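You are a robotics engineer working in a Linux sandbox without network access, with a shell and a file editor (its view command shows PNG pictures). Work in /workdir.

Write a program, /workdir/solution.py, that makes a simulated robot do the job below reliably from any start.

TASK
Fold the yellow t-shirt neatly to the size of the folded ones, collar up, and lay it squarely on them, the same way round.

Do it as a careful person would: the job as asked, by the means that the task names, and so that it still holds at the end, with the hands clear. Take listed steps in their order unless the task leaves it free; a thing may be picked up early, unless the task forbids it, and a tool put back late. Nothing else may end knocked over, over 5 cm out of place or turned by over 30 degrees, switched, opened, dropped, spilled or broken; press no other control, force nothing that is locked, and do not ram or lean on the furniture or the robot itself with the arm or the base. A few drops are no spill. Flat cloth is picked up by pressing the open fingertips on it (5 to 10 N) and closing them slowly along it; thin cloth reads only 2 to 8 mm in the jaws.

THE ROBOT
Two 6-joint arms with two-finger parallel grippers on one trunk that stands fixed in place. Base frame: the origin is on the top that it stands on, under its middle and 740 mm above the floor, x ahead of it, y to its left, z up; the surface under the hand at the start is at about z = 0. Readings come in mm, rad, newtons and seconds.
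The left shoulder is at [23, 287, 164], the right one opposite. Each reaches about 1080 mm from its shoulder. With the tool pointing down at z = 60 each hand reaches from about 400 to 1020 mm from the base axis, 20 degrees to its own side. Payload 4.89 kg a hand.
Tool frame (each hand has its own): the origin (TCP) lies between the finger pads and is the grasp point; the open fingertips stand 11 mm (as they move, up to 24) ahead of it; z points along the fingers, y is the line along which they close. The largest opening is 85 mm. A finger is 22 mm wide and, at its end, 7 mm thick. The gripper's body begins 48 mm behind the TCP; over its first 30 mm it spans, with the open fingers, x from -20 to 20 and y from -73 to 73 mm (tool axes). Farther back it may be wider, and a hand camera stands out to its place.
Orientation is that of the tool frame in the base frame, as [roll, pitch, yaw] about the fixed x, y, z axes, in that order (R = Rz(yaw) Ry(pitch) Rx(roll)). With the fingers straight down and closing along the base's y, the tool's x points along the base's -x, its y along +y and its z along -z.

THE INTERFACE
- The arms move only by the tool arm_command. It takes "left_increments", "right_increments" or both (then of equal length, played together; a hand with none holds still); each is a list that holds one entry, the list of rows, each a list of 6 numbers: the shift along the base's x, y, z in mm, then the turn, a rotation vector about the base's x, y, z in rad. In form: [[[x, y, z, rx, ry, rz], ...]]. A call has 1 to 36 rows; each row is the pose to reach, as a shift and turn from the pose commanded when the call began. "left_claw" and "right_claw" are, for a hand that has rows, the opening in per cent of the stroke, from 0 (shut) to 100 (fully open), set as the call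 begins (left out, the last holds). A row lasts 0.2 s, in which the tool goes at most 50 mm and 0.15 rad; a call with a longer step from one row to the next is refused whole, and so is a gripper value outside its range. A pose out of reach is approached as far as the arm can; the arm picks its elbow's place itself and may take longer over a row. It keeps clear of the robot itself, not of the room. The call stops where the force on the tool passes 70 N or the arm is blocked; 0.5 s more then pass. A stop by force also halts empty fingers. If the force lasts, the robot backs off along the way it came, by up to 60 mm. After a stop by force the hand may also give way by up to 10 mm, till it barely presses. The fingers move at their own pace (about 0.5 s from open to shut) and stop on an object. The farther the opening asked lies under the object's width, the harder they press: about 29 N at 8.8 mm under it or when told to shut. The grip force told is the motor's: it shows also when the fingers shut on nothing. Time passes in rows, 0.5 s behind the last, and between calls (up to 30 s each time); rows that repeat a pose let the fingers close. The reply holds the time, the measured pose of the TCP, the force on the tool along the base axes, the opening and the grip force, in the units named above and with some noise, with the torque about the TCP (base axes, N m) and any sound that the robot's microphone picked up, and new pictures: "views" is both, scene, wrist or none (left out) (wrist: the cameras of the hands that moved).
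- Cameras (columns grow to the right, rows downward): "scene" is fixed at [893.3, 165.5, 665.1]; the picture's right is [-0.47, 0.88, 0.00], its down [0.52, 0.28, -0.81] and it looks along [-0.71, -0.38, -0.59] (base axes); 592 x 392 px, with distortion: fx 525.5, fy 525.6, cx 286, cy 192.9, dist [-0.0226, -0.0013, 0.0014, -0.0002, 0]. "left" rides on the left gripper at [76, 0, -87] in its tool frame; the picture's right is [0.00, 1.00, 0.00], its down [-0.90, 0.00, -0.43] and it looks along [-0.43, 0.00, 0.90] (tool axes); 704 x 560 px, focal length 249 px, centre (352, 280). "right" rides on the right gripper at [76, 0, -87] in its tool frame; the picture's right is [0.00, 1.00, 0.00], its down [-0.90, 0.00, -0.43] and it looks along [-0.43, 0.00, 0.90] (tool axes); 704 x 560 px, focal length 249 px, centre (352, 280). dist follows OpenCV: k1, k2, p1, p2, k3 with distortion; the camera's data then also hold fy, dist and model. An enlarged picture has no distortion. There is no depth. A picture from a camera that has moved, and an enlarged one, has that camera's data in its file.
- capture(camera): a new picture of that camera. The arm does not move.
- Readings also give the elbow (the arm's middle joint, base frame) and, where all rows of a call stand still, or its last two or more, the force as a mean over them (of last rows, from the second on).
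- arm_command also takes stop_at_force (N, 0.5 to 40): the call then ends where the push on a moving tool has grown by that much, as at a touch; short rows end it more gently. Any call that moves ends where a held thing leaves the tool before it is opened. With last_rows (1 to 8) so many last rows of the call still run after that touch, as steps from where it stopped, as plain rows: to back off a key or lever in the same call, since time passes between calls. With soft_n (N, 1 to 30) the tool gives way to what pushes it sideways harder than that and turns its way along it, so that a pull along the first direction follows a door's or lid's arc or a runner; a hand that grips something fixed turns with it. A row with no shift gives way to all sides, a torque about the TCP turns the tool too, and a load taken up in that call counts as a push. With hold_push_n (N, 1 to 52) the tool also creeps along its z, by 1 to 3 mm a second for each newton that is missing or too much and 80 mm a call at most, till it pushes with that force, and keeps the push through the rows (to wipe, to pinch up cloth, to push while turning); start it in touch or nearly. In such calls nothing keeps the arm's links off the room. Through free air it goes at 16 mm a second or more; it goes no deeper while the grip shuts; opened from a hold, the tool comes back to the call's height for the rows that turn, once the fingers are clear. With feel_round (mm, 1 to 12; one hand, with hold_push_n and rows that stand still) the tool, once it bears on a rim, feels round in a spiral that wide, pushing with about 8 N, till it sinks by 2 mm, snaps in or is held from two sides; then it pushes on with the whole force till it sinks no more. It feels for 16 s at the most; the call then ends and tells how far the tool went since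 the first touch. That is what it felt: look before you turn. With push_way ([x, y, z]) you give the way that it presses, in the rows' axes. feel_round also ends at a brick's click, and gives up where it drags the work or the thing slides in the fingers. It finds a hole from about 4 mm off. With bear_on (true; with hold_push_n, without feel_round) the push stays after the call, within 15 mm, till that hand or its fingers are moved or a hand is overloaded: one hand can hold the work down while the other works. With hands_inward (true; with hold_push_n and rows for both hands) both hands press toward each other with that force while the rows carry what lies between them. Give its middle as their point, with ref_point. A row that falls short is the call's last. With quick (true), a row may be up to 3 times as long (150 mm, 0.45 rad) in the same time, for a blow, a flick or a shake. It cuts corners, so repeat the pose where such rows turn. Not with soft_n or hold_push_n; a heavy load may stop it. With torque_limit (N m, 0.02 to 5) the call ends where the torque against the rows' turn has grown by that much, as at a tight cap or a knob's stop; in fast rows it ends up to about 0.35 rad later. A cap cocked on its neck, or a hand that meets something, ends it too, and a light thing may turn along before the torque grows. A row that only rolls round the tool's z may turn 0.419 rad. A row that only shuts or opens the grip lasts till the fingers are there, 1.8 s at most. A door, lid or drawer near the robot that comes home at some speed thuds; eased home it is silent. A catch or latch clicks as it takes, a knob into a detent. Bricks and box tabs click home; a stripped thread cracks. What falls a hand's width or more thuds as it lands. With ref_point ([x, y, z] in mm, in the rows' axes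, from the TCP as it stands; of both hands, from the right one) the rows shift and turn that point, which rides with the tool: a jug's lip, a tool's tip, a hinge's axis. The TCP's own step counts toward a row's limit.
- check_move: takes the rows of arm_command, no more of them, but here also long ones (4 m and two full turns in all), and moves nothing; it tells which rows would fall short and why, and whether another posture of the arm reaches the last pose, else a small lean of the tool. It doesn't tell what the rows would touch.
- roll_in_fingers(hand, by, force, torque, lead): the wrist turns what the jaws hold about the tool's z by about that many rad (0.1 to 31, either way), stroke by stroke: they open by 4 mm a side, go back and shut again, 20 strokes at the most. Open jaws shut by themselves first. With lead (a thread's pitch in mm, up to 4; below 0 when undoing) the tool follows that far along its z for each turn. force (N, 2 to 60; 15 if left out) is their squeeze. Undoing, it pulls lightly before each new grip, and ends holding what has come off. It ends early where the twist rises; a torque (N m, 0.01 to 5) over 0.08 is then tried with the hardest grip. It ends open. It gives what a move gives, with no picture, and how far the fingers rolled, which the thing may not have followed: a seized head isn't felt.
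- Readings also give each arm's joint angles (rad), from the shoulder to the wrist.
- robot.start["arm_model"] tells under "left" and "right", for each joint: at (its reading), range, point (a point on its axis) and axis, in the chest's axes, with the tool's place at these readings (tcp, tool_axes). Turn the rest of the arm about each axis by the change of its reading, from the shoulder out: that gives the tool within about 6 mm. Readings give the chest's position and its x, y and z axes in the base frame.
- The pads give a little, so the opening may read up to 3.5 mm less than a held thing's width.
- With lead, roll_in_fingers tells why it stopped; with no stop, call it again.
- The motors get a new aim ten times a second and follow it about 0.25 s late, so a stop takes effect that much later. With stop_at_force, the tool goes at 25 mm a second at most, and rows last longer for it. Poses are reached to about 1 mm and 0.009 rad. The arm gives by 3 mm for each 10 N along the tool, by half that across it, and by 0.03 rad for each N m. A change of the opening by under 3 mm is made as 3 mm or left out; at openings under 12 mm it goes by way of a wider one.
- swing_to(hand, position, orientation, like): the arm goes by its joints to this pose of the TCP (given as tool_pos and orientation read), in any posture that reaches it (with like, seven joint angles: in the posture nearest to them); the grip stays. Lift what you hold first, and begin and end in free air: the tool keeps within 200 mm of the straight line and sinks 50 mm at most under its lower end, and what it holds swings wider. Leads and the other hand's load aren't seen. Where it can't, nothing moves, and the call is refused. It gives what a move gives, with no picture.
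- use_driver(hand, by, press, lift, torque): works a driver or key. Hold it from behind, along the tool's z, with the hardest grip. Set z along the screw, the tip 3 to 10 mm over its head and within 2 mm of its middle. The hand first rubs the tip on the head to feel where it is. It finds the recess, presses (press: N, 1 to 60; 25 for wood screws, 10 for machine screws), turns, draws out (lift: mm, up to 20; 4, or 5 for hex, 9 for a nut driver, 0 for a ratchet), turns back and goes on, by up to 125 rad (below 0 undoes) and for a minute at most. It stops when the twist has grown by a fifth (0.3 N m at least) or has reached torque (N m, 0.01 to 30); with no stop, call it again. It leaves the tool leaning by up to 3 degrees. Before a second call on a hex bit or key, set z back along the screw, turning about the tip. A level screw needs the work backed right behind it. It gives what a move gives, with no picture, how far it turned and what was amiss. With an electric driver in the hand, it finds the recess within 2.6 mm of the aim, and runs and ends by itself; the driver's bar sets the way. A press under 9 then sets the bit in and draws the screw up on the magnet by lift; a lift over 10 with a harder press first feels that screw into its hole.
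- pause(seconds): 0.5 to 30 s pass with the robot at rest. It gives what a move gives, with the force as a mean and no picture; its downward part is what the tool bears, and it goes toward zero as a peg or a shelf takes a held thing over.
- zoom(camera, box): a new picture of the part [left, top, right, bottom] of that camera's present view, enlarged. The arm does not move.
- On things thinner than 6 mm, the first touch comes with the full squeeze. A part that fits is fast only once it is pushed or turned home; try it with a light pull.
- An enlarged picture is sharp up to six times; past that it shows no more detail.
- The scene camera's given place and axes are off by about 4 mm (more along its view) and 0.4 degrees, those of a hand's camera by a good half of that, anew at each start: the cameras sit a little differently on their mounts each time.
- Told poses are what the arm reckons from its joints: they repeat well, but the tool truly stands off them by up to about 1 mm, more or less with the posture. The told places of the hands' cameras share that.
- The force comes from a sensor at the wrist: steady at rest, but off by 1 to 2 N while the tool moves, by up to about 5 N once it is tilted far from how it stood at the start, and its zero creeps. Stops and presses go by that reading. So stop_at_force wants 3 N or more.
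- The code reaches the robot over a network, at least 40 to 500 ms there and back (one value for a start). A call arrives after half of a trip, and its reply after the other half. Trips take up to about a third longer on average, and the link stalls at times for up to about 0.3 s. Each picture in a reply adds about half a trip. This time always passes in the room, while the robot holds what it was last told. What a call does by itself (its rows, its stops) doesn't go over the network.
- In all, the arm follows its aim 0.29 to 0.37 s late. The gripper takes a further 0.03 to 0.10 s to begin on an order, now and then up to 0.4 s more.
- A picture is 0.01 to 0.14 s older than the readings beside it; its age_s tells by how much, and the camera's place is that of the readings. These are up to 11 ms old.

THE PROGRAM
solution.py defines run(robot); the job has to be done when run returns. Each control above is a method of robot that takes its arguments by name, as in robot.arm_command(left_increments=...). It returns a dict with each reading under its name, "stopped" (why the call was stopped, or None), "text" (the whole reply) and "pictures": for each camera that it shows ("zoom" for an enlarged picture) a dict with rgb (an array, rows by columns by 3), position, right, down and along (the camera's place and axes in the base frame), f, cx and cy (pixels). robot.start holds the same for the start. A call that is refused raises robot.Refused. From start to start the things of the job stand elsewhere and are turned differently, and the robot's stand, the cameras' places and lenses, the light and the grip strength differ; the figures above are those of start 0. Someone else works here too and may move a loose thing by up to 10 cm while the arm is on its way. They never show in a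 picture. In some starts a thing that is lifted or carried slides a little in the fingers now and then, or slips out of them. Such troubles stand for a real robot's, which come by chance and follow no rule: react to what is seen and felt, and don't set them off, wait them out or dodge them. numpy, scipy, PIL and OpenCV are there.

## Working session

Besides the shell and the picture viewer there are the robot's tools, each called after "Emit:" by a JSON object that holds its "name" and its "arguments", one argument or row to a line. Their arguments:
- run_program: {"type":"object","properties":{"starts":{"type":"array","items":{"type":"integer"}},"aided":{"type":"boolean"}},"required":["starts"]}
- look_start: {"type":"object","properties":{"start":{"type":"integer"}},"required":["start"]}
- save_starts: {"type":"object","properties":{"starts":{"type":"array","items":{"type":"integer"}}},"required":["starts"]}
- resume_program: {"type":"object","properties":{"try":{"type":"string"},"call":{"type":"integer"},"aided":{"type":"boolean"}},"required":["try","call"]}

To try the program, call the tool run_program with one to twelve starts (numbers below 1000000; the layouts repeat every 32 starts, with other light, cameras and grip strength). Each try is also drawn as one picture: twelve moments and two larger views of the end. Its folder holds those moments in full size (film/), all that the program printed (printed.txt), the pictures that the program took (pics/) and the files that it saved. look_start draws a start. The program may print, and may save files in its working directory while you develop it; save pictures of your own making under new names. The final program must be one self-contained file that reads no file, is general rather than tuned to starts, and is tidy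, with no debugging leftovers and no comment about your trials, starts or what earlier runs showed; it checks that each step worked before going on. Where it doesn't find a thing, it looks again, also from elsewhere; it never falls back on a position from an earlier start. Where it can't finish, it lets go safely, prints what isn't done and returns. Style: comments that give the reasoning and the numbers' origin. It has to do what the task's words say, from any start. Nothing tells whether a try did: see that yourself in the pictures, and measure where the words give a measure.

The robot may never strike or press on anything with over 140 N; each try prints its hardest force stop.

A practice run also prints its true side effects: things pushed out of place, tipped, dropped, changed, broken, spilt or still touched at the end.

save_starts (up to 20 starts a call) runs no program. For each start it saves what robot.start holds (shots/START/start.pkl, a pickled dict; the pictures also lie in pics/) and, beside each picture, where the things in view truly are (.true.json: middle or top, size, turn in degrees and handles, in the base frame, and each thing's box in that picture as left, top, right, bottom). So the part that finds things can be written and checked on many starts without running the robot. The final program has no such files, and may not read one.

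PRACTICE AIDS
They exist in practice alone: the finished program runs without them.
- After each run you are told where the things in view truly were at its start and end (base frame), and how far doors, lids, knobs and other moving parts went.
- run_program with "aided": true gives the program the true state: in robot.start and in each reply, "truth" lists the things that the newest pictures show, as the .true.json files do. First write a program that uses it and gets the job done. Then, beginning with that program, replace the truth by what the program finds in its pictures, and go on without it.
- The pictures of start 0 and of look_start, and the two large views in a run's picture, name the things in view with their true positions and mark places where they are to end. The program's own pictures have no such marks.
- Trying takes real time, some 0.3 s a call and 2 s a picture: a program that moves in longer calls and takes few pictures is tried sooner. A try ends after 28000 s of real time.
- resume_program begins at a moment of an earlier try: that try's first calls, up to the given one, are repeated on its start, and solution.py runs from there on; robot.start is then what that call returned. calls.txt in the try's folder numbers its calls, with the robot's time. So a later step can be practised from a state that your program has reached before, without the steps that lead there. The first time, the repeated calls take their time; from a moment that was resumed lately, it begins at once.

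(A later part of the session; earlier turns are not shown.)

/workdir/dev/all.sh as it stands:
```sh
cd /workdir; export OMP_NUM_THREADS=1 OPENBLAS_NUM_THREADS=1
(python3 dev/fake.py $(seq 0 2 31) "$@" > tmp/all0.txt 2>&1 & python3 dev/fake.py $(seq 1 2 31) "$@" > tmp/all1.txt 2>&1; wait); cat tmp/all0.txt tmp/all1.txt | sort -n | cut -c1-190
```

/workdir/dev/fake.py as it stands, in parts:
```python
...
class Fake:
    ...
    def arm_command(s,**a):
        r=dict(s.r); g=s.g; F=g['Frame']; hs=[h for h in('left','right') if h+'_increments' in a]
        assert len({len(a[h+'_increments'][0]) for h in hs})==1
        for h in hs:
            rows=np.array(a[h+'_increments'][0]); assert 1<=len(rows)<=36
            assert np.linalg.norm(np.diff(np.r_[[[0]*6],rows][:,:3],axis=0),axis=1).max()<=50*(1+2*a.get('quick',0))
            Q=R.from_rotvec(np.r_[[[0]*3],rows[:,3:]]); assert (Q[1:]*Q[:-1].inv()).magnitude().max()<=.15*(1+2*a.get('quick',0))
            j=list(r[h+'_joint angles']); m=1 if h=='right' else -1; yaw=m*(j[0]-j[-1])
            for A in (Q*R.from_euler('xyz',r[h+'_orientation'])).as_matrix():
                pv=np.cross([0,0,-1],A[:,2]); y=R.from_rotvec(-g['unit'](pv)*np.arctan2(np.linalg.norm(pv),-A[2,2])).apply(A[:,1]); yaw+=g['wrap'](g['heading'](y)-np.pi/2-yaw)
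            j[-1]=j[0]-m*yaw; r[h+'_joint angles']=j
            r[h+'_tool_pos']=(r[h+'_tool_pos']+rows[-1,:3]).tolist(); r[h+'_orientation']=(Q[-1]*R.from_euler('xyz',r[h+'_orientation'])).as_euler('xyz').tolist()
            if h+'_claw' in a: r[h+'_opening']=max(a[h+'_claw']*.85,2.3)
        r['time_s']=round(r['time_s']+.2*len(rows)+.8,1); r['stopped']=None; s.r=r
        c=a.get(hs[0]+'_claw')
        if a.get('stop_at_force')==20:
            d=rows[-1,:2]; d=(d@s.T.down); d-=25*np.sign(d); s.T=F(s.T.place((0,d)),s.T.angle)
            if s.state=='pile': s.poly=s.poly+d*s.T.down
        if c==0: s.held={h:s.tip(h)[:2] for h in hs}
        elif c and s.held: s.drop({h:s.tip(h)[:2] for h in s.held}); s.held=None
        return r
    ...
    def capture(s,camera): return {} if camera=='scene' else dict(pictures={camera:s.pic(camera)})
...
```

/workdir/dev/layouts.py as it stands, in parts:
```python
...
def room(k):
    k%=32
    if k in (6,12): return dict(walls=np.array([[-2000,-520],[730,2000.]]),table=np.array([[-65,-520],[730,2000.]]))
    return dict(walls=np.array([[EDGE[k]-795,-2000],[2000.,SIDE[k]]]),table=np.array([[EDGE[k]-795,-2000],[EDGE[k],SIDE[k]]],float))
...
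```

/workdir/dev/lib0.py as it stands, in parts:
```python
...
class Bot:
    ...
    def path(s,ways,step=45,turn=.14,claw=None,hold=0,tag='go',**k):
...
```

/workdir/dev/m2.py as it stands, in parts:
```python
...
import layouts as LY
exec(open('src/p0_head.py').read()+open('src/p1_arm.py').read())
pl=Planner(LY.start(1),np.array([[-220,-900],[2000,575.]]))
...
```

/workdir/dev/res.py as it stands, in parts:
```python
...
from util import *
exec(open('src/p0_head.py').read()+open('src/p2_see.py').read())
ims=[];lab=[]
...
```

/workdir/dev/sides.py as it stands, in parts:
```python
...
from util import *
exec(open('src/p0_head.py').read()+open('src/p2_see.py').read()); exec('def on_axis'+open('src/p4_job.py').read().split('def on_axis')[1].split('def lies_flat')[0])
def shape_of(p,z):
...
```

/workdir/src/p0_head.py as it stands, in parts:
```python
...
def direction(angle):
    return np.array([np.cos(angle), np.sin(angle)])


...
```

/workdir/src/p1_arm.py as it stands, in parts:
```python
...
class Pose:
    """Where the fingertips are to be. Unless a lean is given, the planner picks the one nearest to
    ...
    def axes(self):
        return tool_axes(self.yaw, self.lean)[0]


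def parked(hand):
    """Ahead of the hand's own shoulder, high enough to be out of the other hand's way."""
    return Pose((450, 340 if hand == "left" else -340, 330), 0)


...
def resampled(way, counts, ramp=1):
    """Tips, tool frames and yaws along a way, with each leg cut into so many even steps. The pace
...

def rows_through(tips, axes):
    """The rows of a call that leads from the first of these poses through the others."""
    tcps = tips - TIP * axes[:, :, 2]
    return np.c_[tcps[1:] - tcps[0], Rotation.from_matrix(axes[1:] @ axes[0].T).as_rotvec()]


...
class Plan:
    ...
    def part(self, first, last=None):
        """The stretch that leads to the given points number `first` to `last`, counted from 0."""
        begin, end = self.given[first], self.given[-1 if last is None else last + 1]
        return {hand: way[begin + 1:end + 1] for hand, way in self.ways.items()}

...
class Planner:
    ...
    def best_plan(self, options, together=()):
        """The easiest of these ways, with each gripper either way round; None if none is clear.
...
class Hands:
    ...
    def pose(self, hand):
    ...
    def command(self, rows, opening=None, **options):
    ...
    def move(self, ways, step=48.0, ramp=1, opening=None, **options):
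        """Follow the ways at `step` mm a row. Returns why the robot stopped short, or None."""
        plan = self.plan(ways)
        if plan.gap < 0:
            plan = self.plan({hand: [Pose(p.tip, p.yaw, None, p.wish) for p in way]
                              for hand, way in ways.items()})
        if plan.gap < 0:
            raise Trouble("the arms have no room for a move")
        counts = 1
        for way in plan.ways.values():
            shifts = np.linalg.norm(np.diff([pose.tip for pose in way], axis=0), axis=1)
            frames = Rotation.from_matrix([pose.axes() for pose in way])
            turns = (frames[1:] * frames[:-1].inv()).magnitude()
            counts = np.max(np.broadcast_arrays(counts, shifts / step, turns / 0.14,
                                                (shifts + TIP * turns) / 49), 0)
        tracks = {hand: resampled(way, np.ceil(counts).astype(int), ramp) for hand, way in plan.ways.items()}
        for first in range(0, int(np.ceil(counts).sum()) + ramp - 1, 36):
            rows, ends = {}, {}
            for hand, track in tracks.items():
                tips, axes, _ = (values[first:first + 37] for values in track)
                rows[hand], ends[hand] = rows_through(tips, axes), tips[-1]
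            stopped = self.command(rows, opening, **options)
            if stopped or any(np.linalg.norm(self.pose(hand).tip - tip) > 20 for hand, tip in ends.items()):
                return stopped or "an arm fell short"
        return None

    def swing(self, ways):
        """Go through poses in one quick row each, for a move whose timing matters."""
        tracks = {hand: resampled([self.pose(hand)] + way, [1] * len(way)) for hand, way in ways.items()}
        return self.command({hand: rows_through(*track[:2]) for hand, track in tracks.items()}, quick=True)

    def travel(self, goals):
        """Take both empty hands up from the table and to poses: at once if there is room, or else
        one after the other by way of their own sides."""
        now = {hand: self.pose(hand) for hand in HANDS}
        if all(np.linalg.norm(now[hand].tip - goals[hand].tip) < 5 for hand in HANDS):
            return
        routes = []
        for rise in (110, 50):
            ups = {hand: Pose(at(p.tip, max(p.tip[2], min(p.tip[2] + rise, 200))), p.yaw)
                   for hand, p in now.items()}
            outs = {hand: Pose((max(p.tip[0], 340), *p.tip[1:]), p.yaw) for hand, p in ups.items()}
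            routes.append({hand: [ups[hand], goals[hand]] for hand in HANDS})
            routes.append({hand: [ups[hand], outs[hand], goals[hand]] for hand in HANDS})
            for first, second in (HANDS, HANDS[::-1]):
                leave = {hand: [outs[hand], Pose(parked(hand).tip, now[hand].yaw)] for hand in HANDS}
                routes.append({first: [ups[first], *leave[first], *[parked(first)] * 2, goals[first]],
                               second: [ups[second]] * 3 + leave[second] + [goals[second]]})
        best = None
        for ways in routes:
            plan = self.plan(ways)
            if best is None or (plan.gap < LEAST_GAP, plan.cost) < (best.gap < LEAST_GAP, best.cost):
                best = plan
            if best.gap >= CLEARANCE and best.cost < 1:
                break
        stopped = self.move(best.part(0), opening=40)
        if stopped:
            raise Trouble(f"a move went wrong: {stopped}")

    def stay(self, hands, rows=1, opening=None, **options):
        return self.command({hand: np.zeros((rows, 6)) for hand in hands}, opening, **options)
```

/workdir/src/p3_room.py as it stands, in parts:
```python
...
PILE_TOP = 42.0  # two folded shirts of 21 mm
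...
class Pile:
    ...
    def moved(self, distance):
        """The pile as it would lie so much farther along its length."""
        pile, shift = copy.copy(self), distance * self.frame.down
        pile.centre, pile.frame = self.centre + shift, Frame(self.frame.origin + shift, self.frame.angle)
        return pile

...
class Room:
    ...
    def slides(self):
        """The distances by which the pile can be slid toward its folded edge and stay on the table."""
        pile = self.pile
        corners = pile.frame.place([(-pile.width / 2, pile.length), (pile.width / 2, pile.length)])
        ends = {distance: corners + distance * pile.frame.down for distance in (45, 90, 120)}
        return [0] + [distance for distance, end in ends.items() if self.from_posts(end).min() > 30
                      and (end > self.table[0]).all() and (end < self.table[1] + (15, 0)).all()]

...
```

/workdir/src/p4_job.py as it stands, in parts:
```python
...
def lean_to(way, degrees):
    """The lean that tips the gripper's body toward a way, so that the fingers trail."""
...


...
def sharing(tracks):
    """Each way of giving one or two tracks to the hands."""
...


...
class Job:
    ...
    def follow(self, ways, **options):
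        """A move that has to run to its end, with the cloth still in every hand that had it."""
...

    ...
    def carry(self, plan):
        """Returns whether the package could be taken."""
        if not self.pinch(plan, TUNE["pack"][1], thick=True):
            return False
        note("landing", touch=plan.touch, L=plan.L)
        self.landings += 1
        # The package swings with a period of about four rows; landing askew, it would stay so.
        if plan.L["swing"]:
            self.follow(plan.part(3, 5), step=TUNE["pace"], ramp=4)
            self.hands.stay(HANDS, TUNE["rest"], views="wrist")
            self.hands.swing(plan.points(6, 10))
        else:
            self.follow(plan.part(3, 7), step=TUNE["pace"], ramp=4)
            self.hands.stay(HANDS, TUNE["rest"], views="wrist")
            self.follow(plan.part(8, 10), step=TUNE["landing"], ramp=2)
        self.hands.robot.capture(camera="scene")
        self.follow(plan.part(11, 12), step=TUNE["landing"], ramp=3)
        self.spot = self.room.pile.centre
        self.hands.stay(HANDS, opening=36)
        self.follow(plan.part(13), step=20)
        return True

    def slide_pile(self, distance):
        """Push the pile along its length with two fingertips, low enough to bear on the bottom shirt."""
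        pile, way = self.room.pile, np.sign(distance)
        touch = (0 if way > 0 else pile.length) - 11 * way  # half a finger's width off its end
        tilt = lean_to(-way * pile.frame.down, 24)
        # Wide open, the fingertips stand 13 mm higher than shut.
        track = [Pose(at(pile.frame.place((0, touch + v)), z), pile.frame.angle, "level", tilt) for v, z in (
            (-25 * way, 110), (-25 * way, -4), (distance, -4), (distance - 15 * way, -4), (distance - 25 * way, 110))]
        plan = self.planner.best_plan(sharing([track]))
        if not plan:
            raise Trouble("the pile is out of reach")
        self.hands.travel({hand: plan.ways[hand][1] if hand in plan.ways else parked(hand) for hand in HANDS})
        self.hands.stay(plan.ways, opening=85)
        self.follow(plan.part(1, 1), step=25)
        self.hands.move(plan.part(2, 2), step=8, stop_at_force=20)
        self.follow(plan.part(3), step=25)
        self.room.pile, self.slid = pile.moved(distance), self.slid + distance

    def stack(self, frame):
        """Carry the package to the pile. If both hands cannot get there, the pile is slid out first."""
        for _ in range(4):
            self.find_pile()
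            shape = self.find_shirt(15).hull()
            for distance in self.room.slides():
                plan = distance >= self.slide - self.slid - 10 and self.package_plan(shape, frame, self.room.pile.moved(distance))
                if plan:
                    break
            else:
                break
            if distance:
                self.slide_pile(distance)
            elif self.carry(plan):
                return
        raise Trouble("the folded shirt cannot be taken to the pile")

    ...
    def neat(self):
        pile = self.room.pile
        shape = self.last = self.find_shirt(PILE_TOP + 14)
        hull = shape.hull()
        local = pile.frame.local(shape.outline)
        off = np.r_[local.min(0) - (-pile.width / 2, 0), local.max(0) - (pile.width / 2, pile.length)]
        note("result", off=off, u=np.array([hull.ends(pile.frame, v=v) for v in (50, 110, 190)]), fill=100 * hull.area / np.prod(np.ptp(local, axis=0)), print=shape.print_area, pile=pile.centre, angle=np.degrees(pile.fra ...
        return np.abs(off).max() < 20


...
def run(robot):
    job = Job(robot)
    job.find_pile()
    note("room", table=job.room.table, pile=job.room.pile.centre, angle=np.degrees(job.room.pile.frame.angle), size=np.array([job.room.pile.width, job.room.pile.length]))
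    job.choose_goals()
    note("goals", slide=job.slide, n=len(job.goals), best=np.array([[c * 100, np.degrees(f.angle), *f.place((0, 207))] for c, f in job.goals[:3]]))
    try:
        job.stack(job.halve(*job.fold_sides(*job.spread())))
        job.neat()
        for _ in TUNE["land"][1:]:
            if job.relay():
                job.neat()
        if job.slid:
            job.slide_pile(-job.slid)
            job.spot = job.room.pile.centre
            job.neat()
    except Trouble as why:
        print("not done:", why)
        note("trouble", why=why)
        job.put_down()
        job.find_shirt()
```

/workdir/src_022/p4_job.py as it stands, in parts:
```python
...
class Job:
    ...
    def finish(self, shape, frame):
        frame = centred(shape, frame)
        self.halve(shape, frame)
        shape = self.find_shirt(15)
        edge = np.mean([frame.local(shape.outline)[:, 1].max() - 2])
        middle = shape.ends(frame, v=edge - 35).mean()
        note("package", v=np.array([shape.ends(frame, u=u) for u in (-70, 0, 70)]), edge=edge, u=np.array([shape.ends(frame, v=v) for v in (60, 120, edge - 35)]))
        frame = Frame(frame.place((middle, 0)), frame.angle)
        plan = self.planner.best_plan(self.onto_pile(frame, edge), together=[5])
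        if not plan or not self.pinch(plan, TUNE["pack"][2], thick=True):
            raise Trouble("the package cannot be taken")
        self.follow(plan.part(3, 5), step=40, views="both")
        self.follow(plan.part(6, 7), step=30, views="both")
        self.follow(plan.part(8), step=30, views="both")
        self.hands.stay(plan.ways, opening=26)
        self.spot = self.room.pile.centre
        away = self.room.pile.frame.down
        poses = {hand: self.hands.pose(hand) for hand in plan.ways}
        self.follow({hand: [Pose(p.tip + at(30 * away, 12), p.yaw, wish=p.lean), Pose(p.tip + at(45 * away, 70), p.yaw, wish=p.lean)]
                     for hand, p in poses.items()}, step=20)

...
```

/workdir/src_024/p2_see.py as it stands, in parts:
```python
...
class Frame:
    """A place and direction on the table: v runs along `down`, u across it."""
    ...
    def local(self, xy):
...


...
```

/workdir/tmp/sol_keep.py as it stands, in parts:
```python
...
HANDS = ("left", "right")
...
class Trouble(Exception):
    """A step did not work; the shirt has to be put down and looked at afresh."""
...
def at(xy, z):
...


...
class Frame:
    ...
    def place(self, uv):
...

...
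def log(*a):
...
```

```bash
cd /workdir; python3 - <<'E'
s=open('src/p4_job.py').read()
old=s[s.index("    def slide_pile("):s.index("    def stack(")]
new='''    def reach_pile(self, places, opening, tilt=(0.0, 0.0)):
        """Plan one hand's way through places (v, z) along the pile's middle, and go to the second."""
        frame = self.room.pile.frame
        plan = self.planner.best_plan(sharing([[Pose(at(frame.place((0, v)), z), frame.angle, "level", tilt)
                                                for v, z in places]]))
        if not plan:
            raise Trouble("the pile is out of reach")
        self.hands.travel({hand: plan.ways[hand][1] if hand in plan.ways else parked(hand) for hand in HANDS})
        self.hands.stay(plan.ways, opening=opening)
        self.follow(plan.part(1, 1), step=25)
        return plan

    def slide_out(self, distance):
        """Under fingertips that press with 15 N the folded shirts slide together, lagging by 4 mm."""
        top, end = PILE_TOP - 10, 144 + distance  # open fingertips stand 10 mm higher than shut ones
        plan = self.reach_pile([(140, 120), (140, top + 14), (140, top - 8), (end, top), (end, 120)], 60)
        self.hands.move(plan.part(2, 2), step=6, stop_at_force=5)
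        self.hands.stay(plan.ways, 3, hold_push_n=15)
        self.hands.move(plan.part(3, 3), step=6, hold_push_n=15)
        self.follow(plan.part(4))
        self.slid += distance

    def slide_back(self):
        """Push the pile home from its folded end, with the fingertips under the new shirt's edge."""
        pile = self.room.pile
        start, end = pile.length + 40, pile.length - self.slid
        plan = self.reach_pile([(start, 120), (start, -4), (end, -4), (end + 20, -4), (end + 35, 120)], 85,
                               lean_to(pile.frame.down, 32))
        self.hands.move(plan.part(2, 2), step=8, stop_at_force=20)
        self.follow(plan.part(3), step=25)
        self.room.pile, self.slid = pile.moved(-self.slid), 0

'''
s=s.replace(old,new).replace("self.slide_pile(distance)","self.slide_out(distance)").replace("job.slide_pile(-job.slid)","job.slide_back()")
s=s.replace("plan = distance >= self.slide - self.slid - 10 and self.package_plan","plan = (distance or self.slid or not self.slide) and self.package_plan")
open('src/p4_job.py','w').write(s)
s=open('src/p3_room.py').read()
s=s.replace("for distance in (45, 90, 120)}","for distance in (90, 120, 45)}")
open('src/p3_room.py','w').write(s)
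s=open('src/p1_arm.py').read()
old=s[s.index("    def swing("):s.index("    def travel(")]
new='''    def swing(self, ways):
        """Go through poses in one quick row each, for a move whose timing matters."""
        ways = {hand: [self.pose(hand)] + way for hand, way in ways.items()}
        counts = np.ceil(np.max([legs(way)[1] for way in ways.values()], 0) / 0.44 + 1e-6).astype(int)
        return self.command({hand: rows_through(*resampled(way, counts)[:2]) for hand, way in ways.items()},
                            quick=True)

'''
s=s.replace(old,new)
s=s.replace('''            shifts = np.linalg.norm(np.diff([pose.tip for pose in way], axis=0), axis=1)
            frames = Rotation.from_matrix([pose.axes() for pose in way])
            turns = (frames[1:] * frames[:-1].inv()).magnitude()
''','''            shifts, turns = legs(way)
''')
s=s.replace('''def rows_through(''','''def legs(way):
    """The shift and the turn from each pose of a way to the next."""
    frames = Rotation.from_matrix([pose.axes() for pose in way])
    return (np.linalg.norm(np.diff([pose.tip for pose in way], axis=0), axis=1),
            (frames[1:] * frames[:-1].inv()).magnitude())


def rows_through(''')
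open('src/p1_arm.py','w').write(s)
s=open('dev/fake.py').read()
s=s.replace('''        if a.get('stop_at_force')==20:
            d=rows[-1,:2]; d=(d@s.T.down); d-=25*np.sign(d); s.T''','''        if a.get('stop_at_force')==20 or a.get('hold_push_n')==15:
            d=rows[-1,:2]; d=(d@s.T.down); d-=40*min(np.sign(d),0); s.T''')
open('dev/fake.py','w').write(s)
E
cat > dev/tune.py <<'E'
def LD(swing=0,touch=(12,22),down=33,aside=-6): return dict(swing=swing,touch=touch,down=down,aside=aside)
TUNE=dict(spreads=5,twist=1.0,side_lean=15,shoulder=150,end_lean=35,widths=(90,85,81,85),fold=215,pack=(12,50,0),margin=30,sweep=14,pace=30,rest=8,landing=26,short=26,land=[LD(96),LD(150)])
BACK=LD(0,(-45,-25,12),42)
VARS={20:dict(land=[LD(96)]),23:dict(land=[LD(150)]),9:dict(land=[LD(150),LD(96)]),17:dict(land=[LD(96),LD(150)]),6:dict(land=[BACK]),2:dict(land=[LD(0),LD(150)]),
 14:dict(land=[LD(150),LD(0)]),7:dict(land=[BACK,LD(150)]),13:dict(land=[LD(150),BACK]),28:dict(land=[BACK,LD(96)]),5:dict(land=[LD(96),LD(0)]),1:dict(land=[LD(0),BACK])}
E
python3 dev/build.py; export OMP_NUM_THREADS=1 OPENBLAS_NUM_THREADS=1;  (python3 dev/fake.py 20 9 6 2 7 13 28 > tmp/b0.txt 2>&1 & python3 dev/fake.py 23 14 5 1 > tmp/b1.txt 2>&1; wait); cat tmp/b0.txt tmp/b1.txt | cut -c1-200; grep -E '^@ (landing|result)' tmp/f{20,23,7,13,1}/log.txt | cut -c1-200
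```

```text
built 1552 lines
20 AB 126s sim 206 ['222', '270'] cost 0.7 0.3 0.0 0.3 0.7 1.8 0.0 1.6 0.6 ['@ result off=[0, 18, 1, 7] u=[[-93, 94], [-93, 93], [-93, 94']
9 AB 32s sim 193 ['222', '285'] cost 0.4 0.1 0.0 0.6 0.3 0.8 0.9 ['@ result off=[-1, 11, 1, 2] u=[[-93, 93], [-93, 93], [-94, 9']
6 AB 99s sim 162 ['27', '-0'] cost 0.6 0.4 0.0 0.0 0.2 1.1 ['@ result off=[0, 11, 0, 2] u=[[-93, 93], [-93, 93], [-93, 93']
2 AB 29s sim 201 ['222', '75'] cost 0.4 0.1 0.9 0.0 0.5 0.7 1.1 ['@ result off=[-1, 11, 1, 2] u=[[-93, 93], [-93, 93], [-93, 9']
7 AB 26s sim 193 ['222', '134'] cost 0.6 0.6 1.1 0.0 0.6 0.1 0.1 ['@ result off=[-1, 11, 1, 2] u=[[-93, 93], [-93, 93], [-94, 9']
13 AB 23s sim 198 ['222', '105'] cost 0.4 0.5 0.8 0.0 0.3 0.4 0.5 ['@ result off=[-1, 11, 1, 2] u=[[-92, 93], [-93, 93], [-93, 9']
28 AB 61s sim 205 ['222', '89'] cost 1.4 0.9 0.4 0.0 0.8 0.7 0.4 ['@ result off=[-1, 11, 1, 1] u=[[-92, 93], [-93, 94], [-92, 9']
23 AB 356s sim 201 ['222', '255'] cost 0.8 0.3 0.1 0.3 0.7 X 1.7 0.0 X 1.5 0.0 ['@ result off=[-1, 12, 1, 2] u=[[-93, 93], [-93, 93], [-93, 9']
14 AB 34s sim 194 ['222', '270'] cost 0.6 0.3 0.1 0.3 0.7 0.7 0.8 ['@ result off=[-1, 12, 0, 2] u=[[-93, 93], [-93, 93], [-94, 9']
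5 AB 54s sim 204 ['207', '270'] cost 0.9 0.3 0.0 0.3 0.5 0.7 1.3 ['@ result off=[-1, 11, 1, 2] u=[[-93, 93], [-94, 92], [-93, 9']
1 AB 26s sim 197 ['222', '90'] cost 0.4 0.3 0.4 0.0 0.6 0.9 0.8 ['@ result off=[0, 11, 0, 3] u=[[-94, 93], [-94, 94], [-93, 93']
tmp/f20/log.txt:@ landing touch=12 L={'swing': 96, 'touch': (12, 22), 'down': 33, 'aside': -6} cpu=118
tmp/f20/log.txt:@ result off=[-1, 12, 1, 2] u=[[-93, 93], [-94, 93], [-93, 93]] fill=100.8 print=0.0 pile=[338, 607] angle=4.1 cpu=124
tmp/f20/log.txt:@ result off=[0, 18, 1, 7] u=[[-93, 94], [-93, 93], [-93, 94]] fill=101.6 print=0.0 pile=[248, 601] angle=4.1 cpu=125
tmp/f23/log.txt:@ landing touch=22 L={'swing': 150, 'touch': (12, 22), 'down': 33, 'aside': -6} cpu=349
tmp/f23/log.txt:@ result off=[-1, 12, 1, 2] u=[[-93, 94], [-93, 94], [-93, 93]] fill=101.5 print=0.0 pile=[320, 601] angle=331.0 cpu=349
tmp/f23/log.txt:@ result off=[-1, 12, 1, 2] u=[[-93, 93], [-93, 93], [-93, 93]] fill=101.4 print=0.0 pile=[241, 644] angle=331.0 cpu=350
tmp/f7/log.txt:@ landing touch=-45 L={'swing': 0, 'touch': (-45, -25, 12), 'down': 42, 'aside': -6} cpu=25
tmp/f7/log.txt:@ result off=[-1, 11, 1, 2] u=[[-93, 93], [-93, 93], [-94, 92]] fill=101.6 print=0.0 pile=[412, 228] angle=7.9 cpu=25
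tmp/f7/log.txt:@ landing touch=12 L={'swing': 150, 'touch': (12, 22), 'down': 33, 'aside': -6} cpu=25
tmp/f7/log.txt:@ result off=[-1, 11, 1, 2] u=[[-93, 93], [-93, 93], [-94, 92]] fill=101.6 print=0.0 pile=[412, 228] angle=7.9 cpu=26
tmp/f13/log.txt:@ landing touch=12 L={'swing': 150, 'touch': (12, 22), 'down': 33, 'aside': -6} cpu=21
tmp/f13/log.txt:@ result off=[-1, 11, 1, 2] u=[[-92, 93], [-93, 93], [-93, 92]] fill=101.7 print=0.0 pile=[372, 292] angle=6.0 cpu=21
tmp/f13/log.txt:@ landing touch=-45 L={'swing': 0, 'touch': (-45, -25, 12), 'down': 42, 'aside': -6} cpu=22
tmp/f13/log.txt:@ result off=[-1, 11, 1, 2] u=[[-92, 93], [-93, 93], [-93, 92]] fill=101.7 print=0.0 pile=[372, 292] angle=6.0 cpu=22
tmp/f1/log.txt:@ landing touch=12 L={'swing': 0, 'touch': (12, 22), 'down': 33, 'aside': -6} cpu=24
tmp/f1/log.txt:@ result off=[0, 11, 0, 3] u=[[-94, 93], [-94, 94], [-93, 93]] fill=101.9 print=0.0 pile=[337, 373] angle=14.0 cpu=25
tmp/f1/log.txt:@ landing touch=-45 L={'swing': 0, 'touch': (-45, -25, 12), 'down': 42, 'aside': -6} cpu=26
tmp/f1/log.txt:@ result off=[0, 11, 0, 3] u=[[-94, 93], [-94, 94], [-93, 93]] fill=101.9 print=0.0 pile=[337, 373] angle=14.0 cpu=26
```

```bash
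cd /workdir; grep TRUTH runs/025_start7/log.txt | cut -c1-420 | head -8; ls runs/025_start7/pics | head -30; grep -l TRUTH runs/*/log.txt | tail -5
```

```text
   TRUTH 2 [{"name": "yellow t-shirt", "centre": [360.0, -27.0, 26.0], "corners": [[477.0, -37.0, 5.0], [404.0, 64.0, 31.0], [243.0, 40.0, 8.0], [352.0, -141.0, 8.0]], "top_z": 73.0, "own_corners": [[342.0, -25.0, 1.0], [388.0, -73.0, 1.0], [417.0, -103.0, 5.0], [279.0, 30.0, 1.0]], "lies_open": 0.24, "neck": [386.0, -139.0, 1.0]}]
   TRUTH 3 [{"name": "yellow t-shirt", "centre": [360.0, -27.0, 26.0], "corners": [[477.0, -37.0, 5.0], [404.0, 64.0, 31.0], [243.0, 40.0, 8.0], [352.0, -141.0, 8.0]], "top_z": 73.0, "own_corners": [[342.0, -25.0, 1.0], [388.0, -73.0, 1.0], [417.0, -103.0, 5.0], [279.0, 30.0, 1.0]], "lies_open": 0.24, "neck": [386.0, -139.0, 1.0]}]
   TRUTH 5 [{"name": "yellow t-shirt", "centre": [360.0, -27.0, 26.0], "corners": [[477.0, -37.0, 5.0], [404.0, 64.0, 31.0], [243.0, 40.0, 8.0], [352.0, -141.0, 8.0]], "top_z": 73.0, "own_corners": [[342.0, -25.0, 1.0], [388.0, -73.0, 1.0], [417.0, -103.0, 5.0], [279.0, 30.0, 1.0]], "lies_open": 0.24, "neck": [386.0, -139.0, 1.0]}]
   TRUTH 6 [{"name": "yellow t-shirt", "centre": [360.0, -27.0, 26.0], "corners": [[477.0, -37.0, 5.0], [404.0, 64.0, 31.0], [243.0, 40.0, 8.0], [352.0, -141.0, 8.0]], "top_z": 73.0, "own_corners": [[342.0, -25.0, 1.0], [388.0, -73.0, 1.0], [417.0, -103.0, 5.0], [279.0, 30.0, 1.0]], "lies_open": 0.24, "neck": [386.0, -139.0, 1.0]}]
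   TRUTH 13 [{"name": "yellow t-shirt", "centre": [360.0, -27.0, 26.0], "corners": [[477.0, -37.0, 5.0], [404.0, 64.0, 31.0], [243.0, 40.0, 8.0], [352.0, -141.0, 8.0]], "top_z": 73.0, "own_corners": [[342.0, -25.0, 1.0], [388.0, -73.0, 1.0], [417.0, -103.0, 5.0], [279.0, 30.0, 1.0]], "lies_open": 0.24, "neck": [386.0, -139.0, 1.0]}]
   TRUTH 20 [{"name": "yellow t-shirt", "centre": [360.0, -27.0, 26.0], "corners": [[477.0, -37.0, 5.0], [404.0, 64.0, 31.0], [243.0, 40.0, 8.0], [352.0, -141.0, 8.0]], "top_z": 73.0, "own_corners": [[342.0, -25.0, 1.0], [388.0, -73.0, 1.0], [417.0, -103.0, 5.0], [279.0, 30.0, 1.0]], "lies_open": 0.24, "neck": [386.0, -139.0, 1.0]}]
   TRUTH 27 [{"name": "yellow t-shirt", "centre": [360.0, -27.0, 26.0], "corners": [[477.0, -37.0, 5.0], [404.0, 64.0, 31.0], [243.0, 40.0, 8.0], [352.0, -141.0, 8.0]], "top_z": 73.0, "own_corners": [[342.0, -25.0, 1.0], [388.0, -73.0, 1.0], [417.0, -103.0, 5.0], [279.0, 30.0, 1.0]], "lies_open": 0.24, "neck": [386.0, -139.0, 1.0]}]
000_left.json
000_left.png
000_right.json
000_right.png
000_scene.json
000_scene.png
002_left.json
002_left.png
003_right.json
003_right.png
006_zoom.json
006_zoom.png
007_zoom.json
007_zoom.png
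008_left.json
008_left.png
017_zoom.json
017_zoom.png
018_left.json
018_left.png
028_zoom.json
028_zoom.png
029_left.json
029_left.png
039_zoom.json
039_zoom.png
040_left.json
040_left.png
runs/013_start6/log.txt
runs/013_start70/log.txt
runs/013_start76/log.txt
runs/025_start20/log.txt
runs/025_start7/log.txt
```

```bash
cd /workdir; python3 - <<'E'
s=open('src/p4_job.py').read()
s=s.replace('views="wrist"','views="both"')
s=s.replace('''        hull = shape.hull()
''','''        self.hands.robot.capture(camera="scene")
        hull = shape.hull()
''')
open('src/p4_job.py','w').write(s)
E
python3 dev/build.py; cp -r src src_026; OMP_NUM_THREADS=1 python3 dev/fake.py 7 | cut -c1-200
```

```text
built 1553 lines
7 AB 21s sim 193 ['222', '134'] cost 0.6 0.6 1.1 0.0 0.6 0.1 0.1 ['@ result off=[-1, 11, 1, 2] u=[[-93, 93], [-93, 93], [-94, 9']
```

Emit:
{"name": "run_program", "arguments": {
  "starts": [20,23,9,17,6,2,14,7,13,28,5,1],
  "aided": true
}}

```text
start 20: the program ran to its end; ended at 249 s after 75 calls; force stops 0; side effects: tee pile was pushed out of place; picture: runs/026_start20/film.png
truly, at the start (base frame, mm): yellow t-shirt middle [195.0, 136.0, 26.0], its own corners (two of the hem, then the upper outer ends) [[176.0, 136.0, 1.0], [230.0, 95.0, 1.0], [263.0, 70.0, 5.0], [106.0, 179.0, 1.0]], the middle of its top edge [239.0, 29.0, 1.0], 24% lying open; folded teal t-shirt middle [244.0, 601.0, 31.0], turned 94.0 degrees; folded blue t-shirt middle [232.0, 595.0, 10.0], turned 91.0 degrees
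truly, at the end (base frame, mm): yellow t-shirt middle [224.0, 149.0, 14.0], its own corners (two of the hem, then the upper outer ends) [[249.0, 249.0, 19.0], [158.0, 248.0, 5.0], [166.0, 164.0, 16.0], [250.0, 156.0, 25.0]], the middle of its top edge [180.0, 253.0, 2.0], 27% lying open
not done: a move went wrong: stopped in row 2 (left hand): the held thing left the tool; the commanded pose is now the measured one

start 23: the program ran to its end; ended at 259 s after 74 calls; force stops 0; side effects: tee pile was pushed out of place; picture: runs/026_start23/film.png
truly, at the start (base frame, mm): yellow t-shirt middle [283.0, 368.0, 26.0], its own corners (two of the hem, then the upper outer ends) [[266.0, 377.0, 1.0], [293.0, 315.0, 1.0], [309.0, 277.0, 5.0], [227.0, 450.0, 1.0]], the middle of its top edge [268.0, 254.0, 1.0], 24% lying open; folded teal t-shirt middle [238.0, 646.0, 31.0], turned 61.0 degrees; folded blue t-shirt middle [230.0, 643.0, 10.0], turned 59.0 degrees
truly, at the end (base frame, mm): yellow t-shirt middle [296.0, 112.0, 13.0], its own corners (two of the hem, then the upper outer ends) [[361.0, 190.0, 15.0], [302.0, 220.0, 5.0], [282.0, 157.0, 16.0], [293.0, 100.0, 17.0]], the middle of its top edge [315.0, 219.0, 3.0], 25% lying open
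not done: a move went wrong: stopped in row 2 (left hand): the held thing left the tool; the commanded pose is now the measured one

start 9: the program ran to its end; ended at 259 s after 94 calls; force stops 0; side effects: none; picture: runs/026_start9/film.png
truly, at the start (base frame, mm): yellow t-shirt middle [309.0, -103.0, 26.0], its own corners (two of the hem, then the upper outer ends) [[291.0, -100.0, 1.0], [334.0, -151.0, 1.0], [361.0, -183.0, 5.0], [232.0, -42.0, 1.0]], the middle of its top edge [329.0, -217.0, 1.0], 24% lying open
truly, at the end (base frame, mm): yellow t-shirt middle [284.0, 280.0, 55.0], its own corners (two of the hem, then the upper outer ends) [[249.0, 209.0, 50.0], [177.0, 291.0, 45.0], [224.0, 325.0, 56.0], [233.0, 257.0, 45.0]], the middle of its top edge [171.0, 236.0, 34.0], 31% lying open

start 17: the program ran to its end; ended at 239 s after 93 calls; force stops 0; side effects: none; picture: runs/026_start17/film.png
truly, at the start (base frame, mm): yellow t-shirt middle [350.0, -7.0, 26.0], its own corners (two of the hem, then the upper outer ends) [[336.0, 6.0, 1.0], [344.0, -61.0, 1.0], [350.0, -102.0, 5.0], [319.0, 86.0, 1.0]], the middle of its top edge [304.0, -113.0, 1.0], 24% lying open; folded teal t-shirt middle [281.0, 324.0, 31.0], turned 102.0 degrees; folded blue t-shirt middle [271.0, 312.0, 10.0], turned 100.0 degrees
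truly, at the end (base frame, mm): yellow t-shirt middle [283.0, 330.0, 55.0], its own corners (two of the hem, then the upper outer ends) [[209.0, 287.0, 50.0], [161.0, 395.0, 51.0], [221.0, 422.0, 45.0], [261.0, 272.0, 50.0]], the middle of its top edge [173.0, 310.0, 38.0], 28% lying open

start 6: the program ran to its end; ended at 235 s after 79 calls; force stops 0; side effects: none; picture: runs/026_start6/film.png
truly, at the start (base frame, mm): yellow t-shirt middle [217.0, 48.0, 26.0], its own corners (two of the hem, then the upper outer ends) [[232.0, 36.0, 1.0], [219.0, 102.0, 1.0], [211.0, 143.0, 5.0], [255.0, -43.0, 1.0]], the middle of its top edge [256.0, 157.0, 1.0], 24% lying open; folded teal t-shirt middle [256.0, -247.0, 31.0], turned -121.0 degrees; folded blue t-shirt middle [264.0, -244.0, 10.0], turned -123.0 degrees
truly, at the end (base frame, mm): yellow t-shirt middle [240.0, -246.0, 55.0], its own corners (two of the hem, then the upper outer ends) [[333.0, -249.0, 49.0], [264.0, -367.0, 45.0], [215.0, -299.0, 56.0], [295.0, -205.0, 50.0]], the middle of its top edge [336.0, -322.0, 43.0], 30% lying open

start 2: the program ran to its end; ended at 239 s after 94 calls; force stops 0; side effects: none; picture: runs/026_start2/film.png
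truly, at the start (base frame, mm): yellow t-shirt middle [324.0, 113.0, 26.0], its own corners (two of the hem, then the upper outer ends) [[308.0, 123.0, 1.0], [331.0, 60.0, 1.0], [345.0, 20.0, 5.0], [273.0, 198.0, 1.0]], the middle of its top edge [303.0, 0.0, 1.0], 24% lying open; folded teal t-shirt middle [298.0, 342.0, 31.0], turned 60.0 degrees; folded blue t-shirt middle [290.0, 339.0, 10.0], turned 57.0 degrees
truly, at the end (base frame, mm): yellow t-shirt middle [298.0, 345.0, 53.0], its own corners (two of the hem, then the upper outer ends) [[204.0, 321.0, 53.0], [243.0, 432.0, 46.0], [293.0, 423.0, 51.0], [220.0, 376.0, 49.0]], the middle of its top edge [212.0, 420.0, 25.0], 32% lying open

start 14: the program ran to its end; ended at 270 s after 95 calls; force stops 0; side effects: none; picture: runs/026_start14/film.png
truly, at the start (base frame, mm): yellow t-shirt middle [189.0, 26.0, 26.0], its own corners (two of the hem, then the upper outer ends) [[170.0, 30.0, 1.0], [212.0, -22.0, 1.0], [238.0, -55.0, 5.0], [114.0, 90.0, 1.0]], the middle of its top edge [204.0, -88.0, 1.0], 24% lying open; folded teal t-shirt middle [307.0, 479.0, 31.0], turned 101.0 degrees; folded blue t-shirt middle [297.0, 467.0, 10.0], turned 99.0 degrees
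truly, at the end (base frame, mm): yellow t-shirt middle [310.0, 478.0, 54.0], its own corners (two of the hem, then the upper outer ends) [[239.0, 386.0, 42.0], [189.0, 557.0, 16.0], [260.0, 479.0, 49.0], [281.0, 493.0, 51.0]], the middle of its top edge [203.0, 464.0, 43.0], 32% lying open

start 7: the program ran to its end; ended at 234 s after 95 calls; force stops 0; side effects: none; picture: runs/026_start7/film.png
truly, at the start (base frame, mm): yellow t-shirt middle [360.0, -27.0, 26.0], its own corners (two of the hem, then the upper outer ends) [[342.0, -25.0, 1.0], [388.0, -73.0, 1.0], [417.0, -103.0, 5.0], [279.0, 30.0, 1.0]], the middle of its top edge [386.0, -139.0, 1.0], 24% lying open; folded teal t-shirt middle [412.0, 228.0, 31.0], turned 98.0 degrees; folded blue t-shirt middle [400.0, 218.0, 10.0], turned 96.0 degrees
truly, at the end (base frame, mm): yellow t-shirt middle [412.0, 228.0, 54.0], its own corners (two of the hem, then the upper outer ends) [[336.0, 170.0, 47.0], [307.0, 252.0, 46.0], [346.0, 289.0, 54.0], [372.0, 228.0, 52.0]], the middle of its top edge [297.0, 215.0, 39.0], 30% lying open

start 13: the program ran to its end; ended at 273 s after 94 calls; force stops 0; side effects: none; picture: runs/026_start13/film.png
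truly, at the start (base frame, mm): yellow t-shirt middle [302.0, -30.0, 26.0], its own corners (two of the hem, then the upper outer ends) [[283.0, -30.0, 1.0], [334.0, -73.0, 1.0], [366.0, -100.0, 5.0], [215.0, 18.0, 1.0]], the middle of its top edge [340.0, -139.0, 1.0], 24% lying open; folded teal t-shirt middle [372.0, 292.0, 31.0], turned 96.0 degrees; folded blue t-shirt middle [360.0, 284.0, 10.0], turned 93.0 degrees
truly, at the end (base frame, mm): yellow t-shirt middle [376.0, 294.0, 52.0], its own corners (two of the hem, then the upper outer ends) [[288.0, 215.0, 52.0], [257.0, 351.0, 42.0], [337.0, 376.0, 55.0], [324.0, 314.0, 51.0]], the middle of its top edge [267.0, 293.0, 44.0], 31% lying open

start 28: the program ran to its end; ended at 289 s after 95 calls; force stops 0; side effects: none; picture: runs/026_start28/film.png
truly, at the start (base frame, mm): yellow t-shirt middle [242.0, 11.0, 26.0], its own corners (two of the hem, then the upper outer ends) [[225.0, 17.0, 1.0], [260.0, -40.0, 1.0], [282.0, -75.0, 5.0], [175.0, 83.0, 1.0]], the middle of its top edge [245.0, -104.0, 1.0], 24% lying open; folded teal t-shirt middle [352.0, 281.0, 31.0], turned 95.0 degrees; folded blue t-shirt middle [340.0, 274.0, 10.0], turned 93.0 degrees
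truly, at the end (base frame, mm): yellow t-shirt middle [353.0, 283.0, 54.0], its own corners (two of the hem, then the upper outer ends) [[255.0, 228.0, 48.0], [247.0, 336.0, 54.0], [349.0, 380.0, 57.0], [325.0, 276.0, 50.0]], the middle of its top edge [242.0, 274.0, 42.0], 29% lying open

start 5: the program ran to its end; ended at 278 s after 94 calls; force stops 0; side effects: none; picture: runs/026_start5/film.png
truly, at the start (base frame, mm): yellow t-shirt middle [253.0, 236.0, 26.0], its own corners (two of the hem, then the upper outer ends) [[234.0, 238.0, 1.0], [282.0, 191.0, 1.0], [312.0, 161.0, 5.0], [170.0, 290.0, 1.0]], the middle of its top edge [282.0, 125.0, 1.0], 24% lying open; folded teal t-shirt middle [285.0, 553.0, 31.0], turned 99.0 degrees; folded blue t-shirt middle [274.0, 542.0, 10.0], turned 96.0 degrees
truly, at the end (base frame, mm): yellow t-shirt middle [289.0, 552.0, 53.0], its own corners (two of the hem, then the upper outer ends) [[234.0, 482.0, 49.0], [183.0, 577.0, 45.0], [260.0, 528.0, 47.0], [250.0, 526.0, 50.0]], the middle of its top edge [174.0, 552.0, 34.0], 30% lying open

start 1: the program ran to its end; ended at 257 s after 94 calls; force stops 0; side effects: none; picture: runs/026_start1/film.png
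truly, at the start (base frame, mm): yellow t-shirt middle [243.0, 7.0, 26.0], its own corners (two of the hem, then the upper outer ends) [[224.0, 6.0, 1.0], [279.0, -32.0, 1.0], [314.0, -55.0, 5.0], [152.0, 46.0, 1.0]], the middle of its top edge [292.0, -97.0, 1.0], 24% lying open; folded teal t-shirt middle [338.0, 373.0, 31.0], turned 104.0 degrees; folded blue t-shirt middle [328.0, 360.0, 10.0], turned 101.0 degrees
truly, at the end (base frame, mm): yellow t-shirt middle [341.0, 374.0, 54.0], its own corners (two of the hem, then the upper outer ends) [[282.0, 288.0, 48.0], [229.0, 425.0, 49.0], [312.0, 422.0, 51.0], [300.0, 317.0, 48.0]], the middle of its top edge [229.0, 353.0, 36.0], 29% lying open
```

```bash
cd /workdir; cat > dev/tr.py <<'E'
# truth along the landing, in the pile's frame
import sys,re,json; sys.path.insert(0,'dev')
from util import *
exec(open('src/p0_head.py').read()+open('src/p2_see.py').read())
for k in sys.argv[2].split(','):
    L=open(f'runs/{sys.argv[1]}_start{k}/log.txt').read().splitlines()
    r=[l for l in L if l.startswith('@ result')]
    if not r: continue
    pc=np.array(eval(r[0].split('pile=')[1].split(' angle')[0]),float); a=np.radians(float(r[0].split('angle=')[1].split()[0])); F=Frame(pc-114*direction(a),a)
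    f=lambda p:'(%d,%d,%d)'%(*F.local(p[:2]),p[2]); on=False; row=''; last=''
    for l in L:
        if l.startswith('@ landing'): on=True; row=f'{k} '+l.split('touch=')[1].split()[0]+'/sw'+l.split("'swing': ")[1].split(',')[0]; n=0
        if on and 'TRUTH' in l:
            t=[t for t in json.loads(l.split(None,2)[2]) if 'yellow' in t['name']]
            if t:
                t=t[0]; last=' hem '+f(t['own_corners'][0])+f(t['own_corners'][1])+' neck '+f(t['neck'])
                if "views" in prev: row+=' HANG'+last
                last+=f" top {t['top_z']:.0f} z {t['centre'][2]:.0f}"
        if l.startswith('@ result') and on: print(row,'\n      END'+last,l.split('off=')[1].split(' fill')[0].replace(' ','')); on=False
        prev=l
E
python3 dev/tr.py 026 9,17,6,2,14,7,13,28,5,1; python3 dev/res.py 026:9:0 026:17:0 026:6:0 026:2:0 026:14:0 026:7:0 026:9:1 026:17:1 026:5:0 026:2:1 026:14:1 026:7:1 026:13:0 026:28:0 026:1:0 026:13:1 026:28:1 026:1:1
```

```text
9 12/sw150 HANG hem (-48,169,121)(65,182,89) neck (8,148,69) 
      END hem (-62,67,49)(68,31,46) neck (10,-1,43) top 82 z 57 [-3,-12,12,8]u=[[-91,103],[-95,97],[-90,88]]
9 12/sw96 HANG hem (-46,121,125)(80,104,93) neck (11,86,78) 
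      END hem (-48,60,50)(55,29,45) neck (8,1,34) top 79 z 55 [-16,-7,15,6]u=[[-106,106],[-102,100],[-90,93]]
17 12/sw96 HANG hem (-46,114,104)(63,118,85) neck (-3,89,76) 
      END hem (-49,53,49)(74,28,45) neck (-1,11,43) top 81 z 56 [-1,-1,19,5]u=[[-88,103],[-94,111],[-89,94]]
17 12/sw150 HANG hem (-29,165,103)(44,153,77) neck (-5,113,81) 
      END hem (-25,36,50)(90,12,51) neck (4,6,38) top 80 z 55 [2,-3,17,-10]u=[[-89,111],[-90,105],[-90,90]]
6 -45/sw0 HANG hem (-44,-31,85)(80,-31,74) neck (9,-61,54) 
      END hem (-37,46,49)(99,46,45) neck (24,7,43) top 80 z 55 [0,-9,22,2]u=[[-91,114],[-92,106],[-91,95]]
2 12/sw0 HANG hem (-70,59,107)(73,20,80) neck (28,3,54) 
      END hem (-79,50,47)(71,39,51) neck (29,13,43) top 84 z 55 [-9,-6,9,1]u=[[-96,102],[-102,101],[-98,96]]
2 12/sw150 HANG hem (-64,159,106)(54,155,89) neck (24,129,62) 
      END hem (-60,38,53)(55,17,46) neck (29,-3,25) top 76 z 53 [-14,-9,16,-7]u=[[-106,109],[-103,104],[-97,97]]
14 12/sw150 HANG hem (-95,177,97)(95,164,63) neck (1,135,79) 
      END hem (-107,41,28)(72,15,51) neck (-1,10,43) top 82 z 55 [-14,-1,15,-4]u=[[-107,108],[-107,108],[-103,102]]
14 12/sw0 HANG hem (-75,34,63)(101,-5,49) neck (0,-12,67) 
      END hem (-75,30,42)(101,15,16) neck (7,10,43) top 80 z 54 [-22,-6,28,-10]u=[[-113,120],[-111,118],[-103,104]]
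7 -45/sw0 HANG hem (-64,-38,94)(51,-25,78) neck (5,-63,57) 
      END hem (-67,45,46)(52,26,47) neck (8,0,42) top 77 z 54 [-11,-10,-1,4]u=[[-102,92],[-101,91],[-96,89]]
7 12/sw150 HANG hem (-57,147,107)(45,166,86) neck (2,131,77) 
      END hem (-42,29,47)(43,13,46) neck (8,-2,39) top 74 z 54 [-14,-15,4,-4]u=[[-106,96],[-101,96],[-92,94]]
13 12/sw150 HANG hem (-64,171,97)(65,186,83) neck (12,148,75) 
      END hem (-66,33,48)(84,16,41) neck (15,6,43) top 76 z 53 [-10,-8,22,-3]u=[[-103,114],[-101,107],[-94,97]]
13 -45/sw0 HANG hem (-66,-58,81)(73,-53,60) neck (15,-80,74) 
      END hem (-68,24,52)(69,5,42) neck (10,10,44) top 78 z 52 [-15,-6,23,-4]u=[[-109,114],[-104,109],[-96,97]]
28 -45/sw0 HANG hem (-53,-28,81)(63,-37,75) neck (2,-75,64) 
      END hem (-59,28,46)(62,26,52) neck (3,2,43) top 78 z 54 [-10,-9,3,0]u=[[-100,95],[-100,94],[-96,84]]
28 12/sw96 HANG hem (-43,112,82)(59,101,80) neck (4,80,79) 
      END hem (-41,10,48)(66,10,54) neck (5,1,42) top 74 z 54 [-8,-11,10,-9]u=[[-100,103],[-98,101],[-91,88]]
5 12/sw96 HANG hem (-50,116,118)(47,106,95) neck (7,82,80) 
      END hem (-64,61,46)(56,31,47) neck (12,4,43) top 79 z 56 [-13,-8,5,7]u=[[-98,97],[-106,94],[-93,86]]
5 12/sw0 HANG hem (-59,23,107)(37,0,78) neck (19,-16,70) 
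      END hem (-59,53,49)(42,18,45) neck (19,5,34) top 75 z 53 [-12,-2,12,1]u=[[-100,105],[-106,99],[-92,90]]
1 12/sw0 HANG hem (-71,18,88)(50,25,78) neck (6,-12,59) 
      END hem (-82,51,46)(55,43,52) neck (5,2,42) top 84 z 55 [-11,-9,-2,-2]u=[[-100,90],[-105,90],[-93,89]]
1 -45/sw0 HANG hem (-73,-58,99)(96,-41,84) neck (-4,-76,65) 
      END hem (-70,40,48)(75,22,49) neck (5,5,36) top 78 z 54 [-13,-8,9,0]u=[[-104,101],[-104,96],[-91,90]]
```

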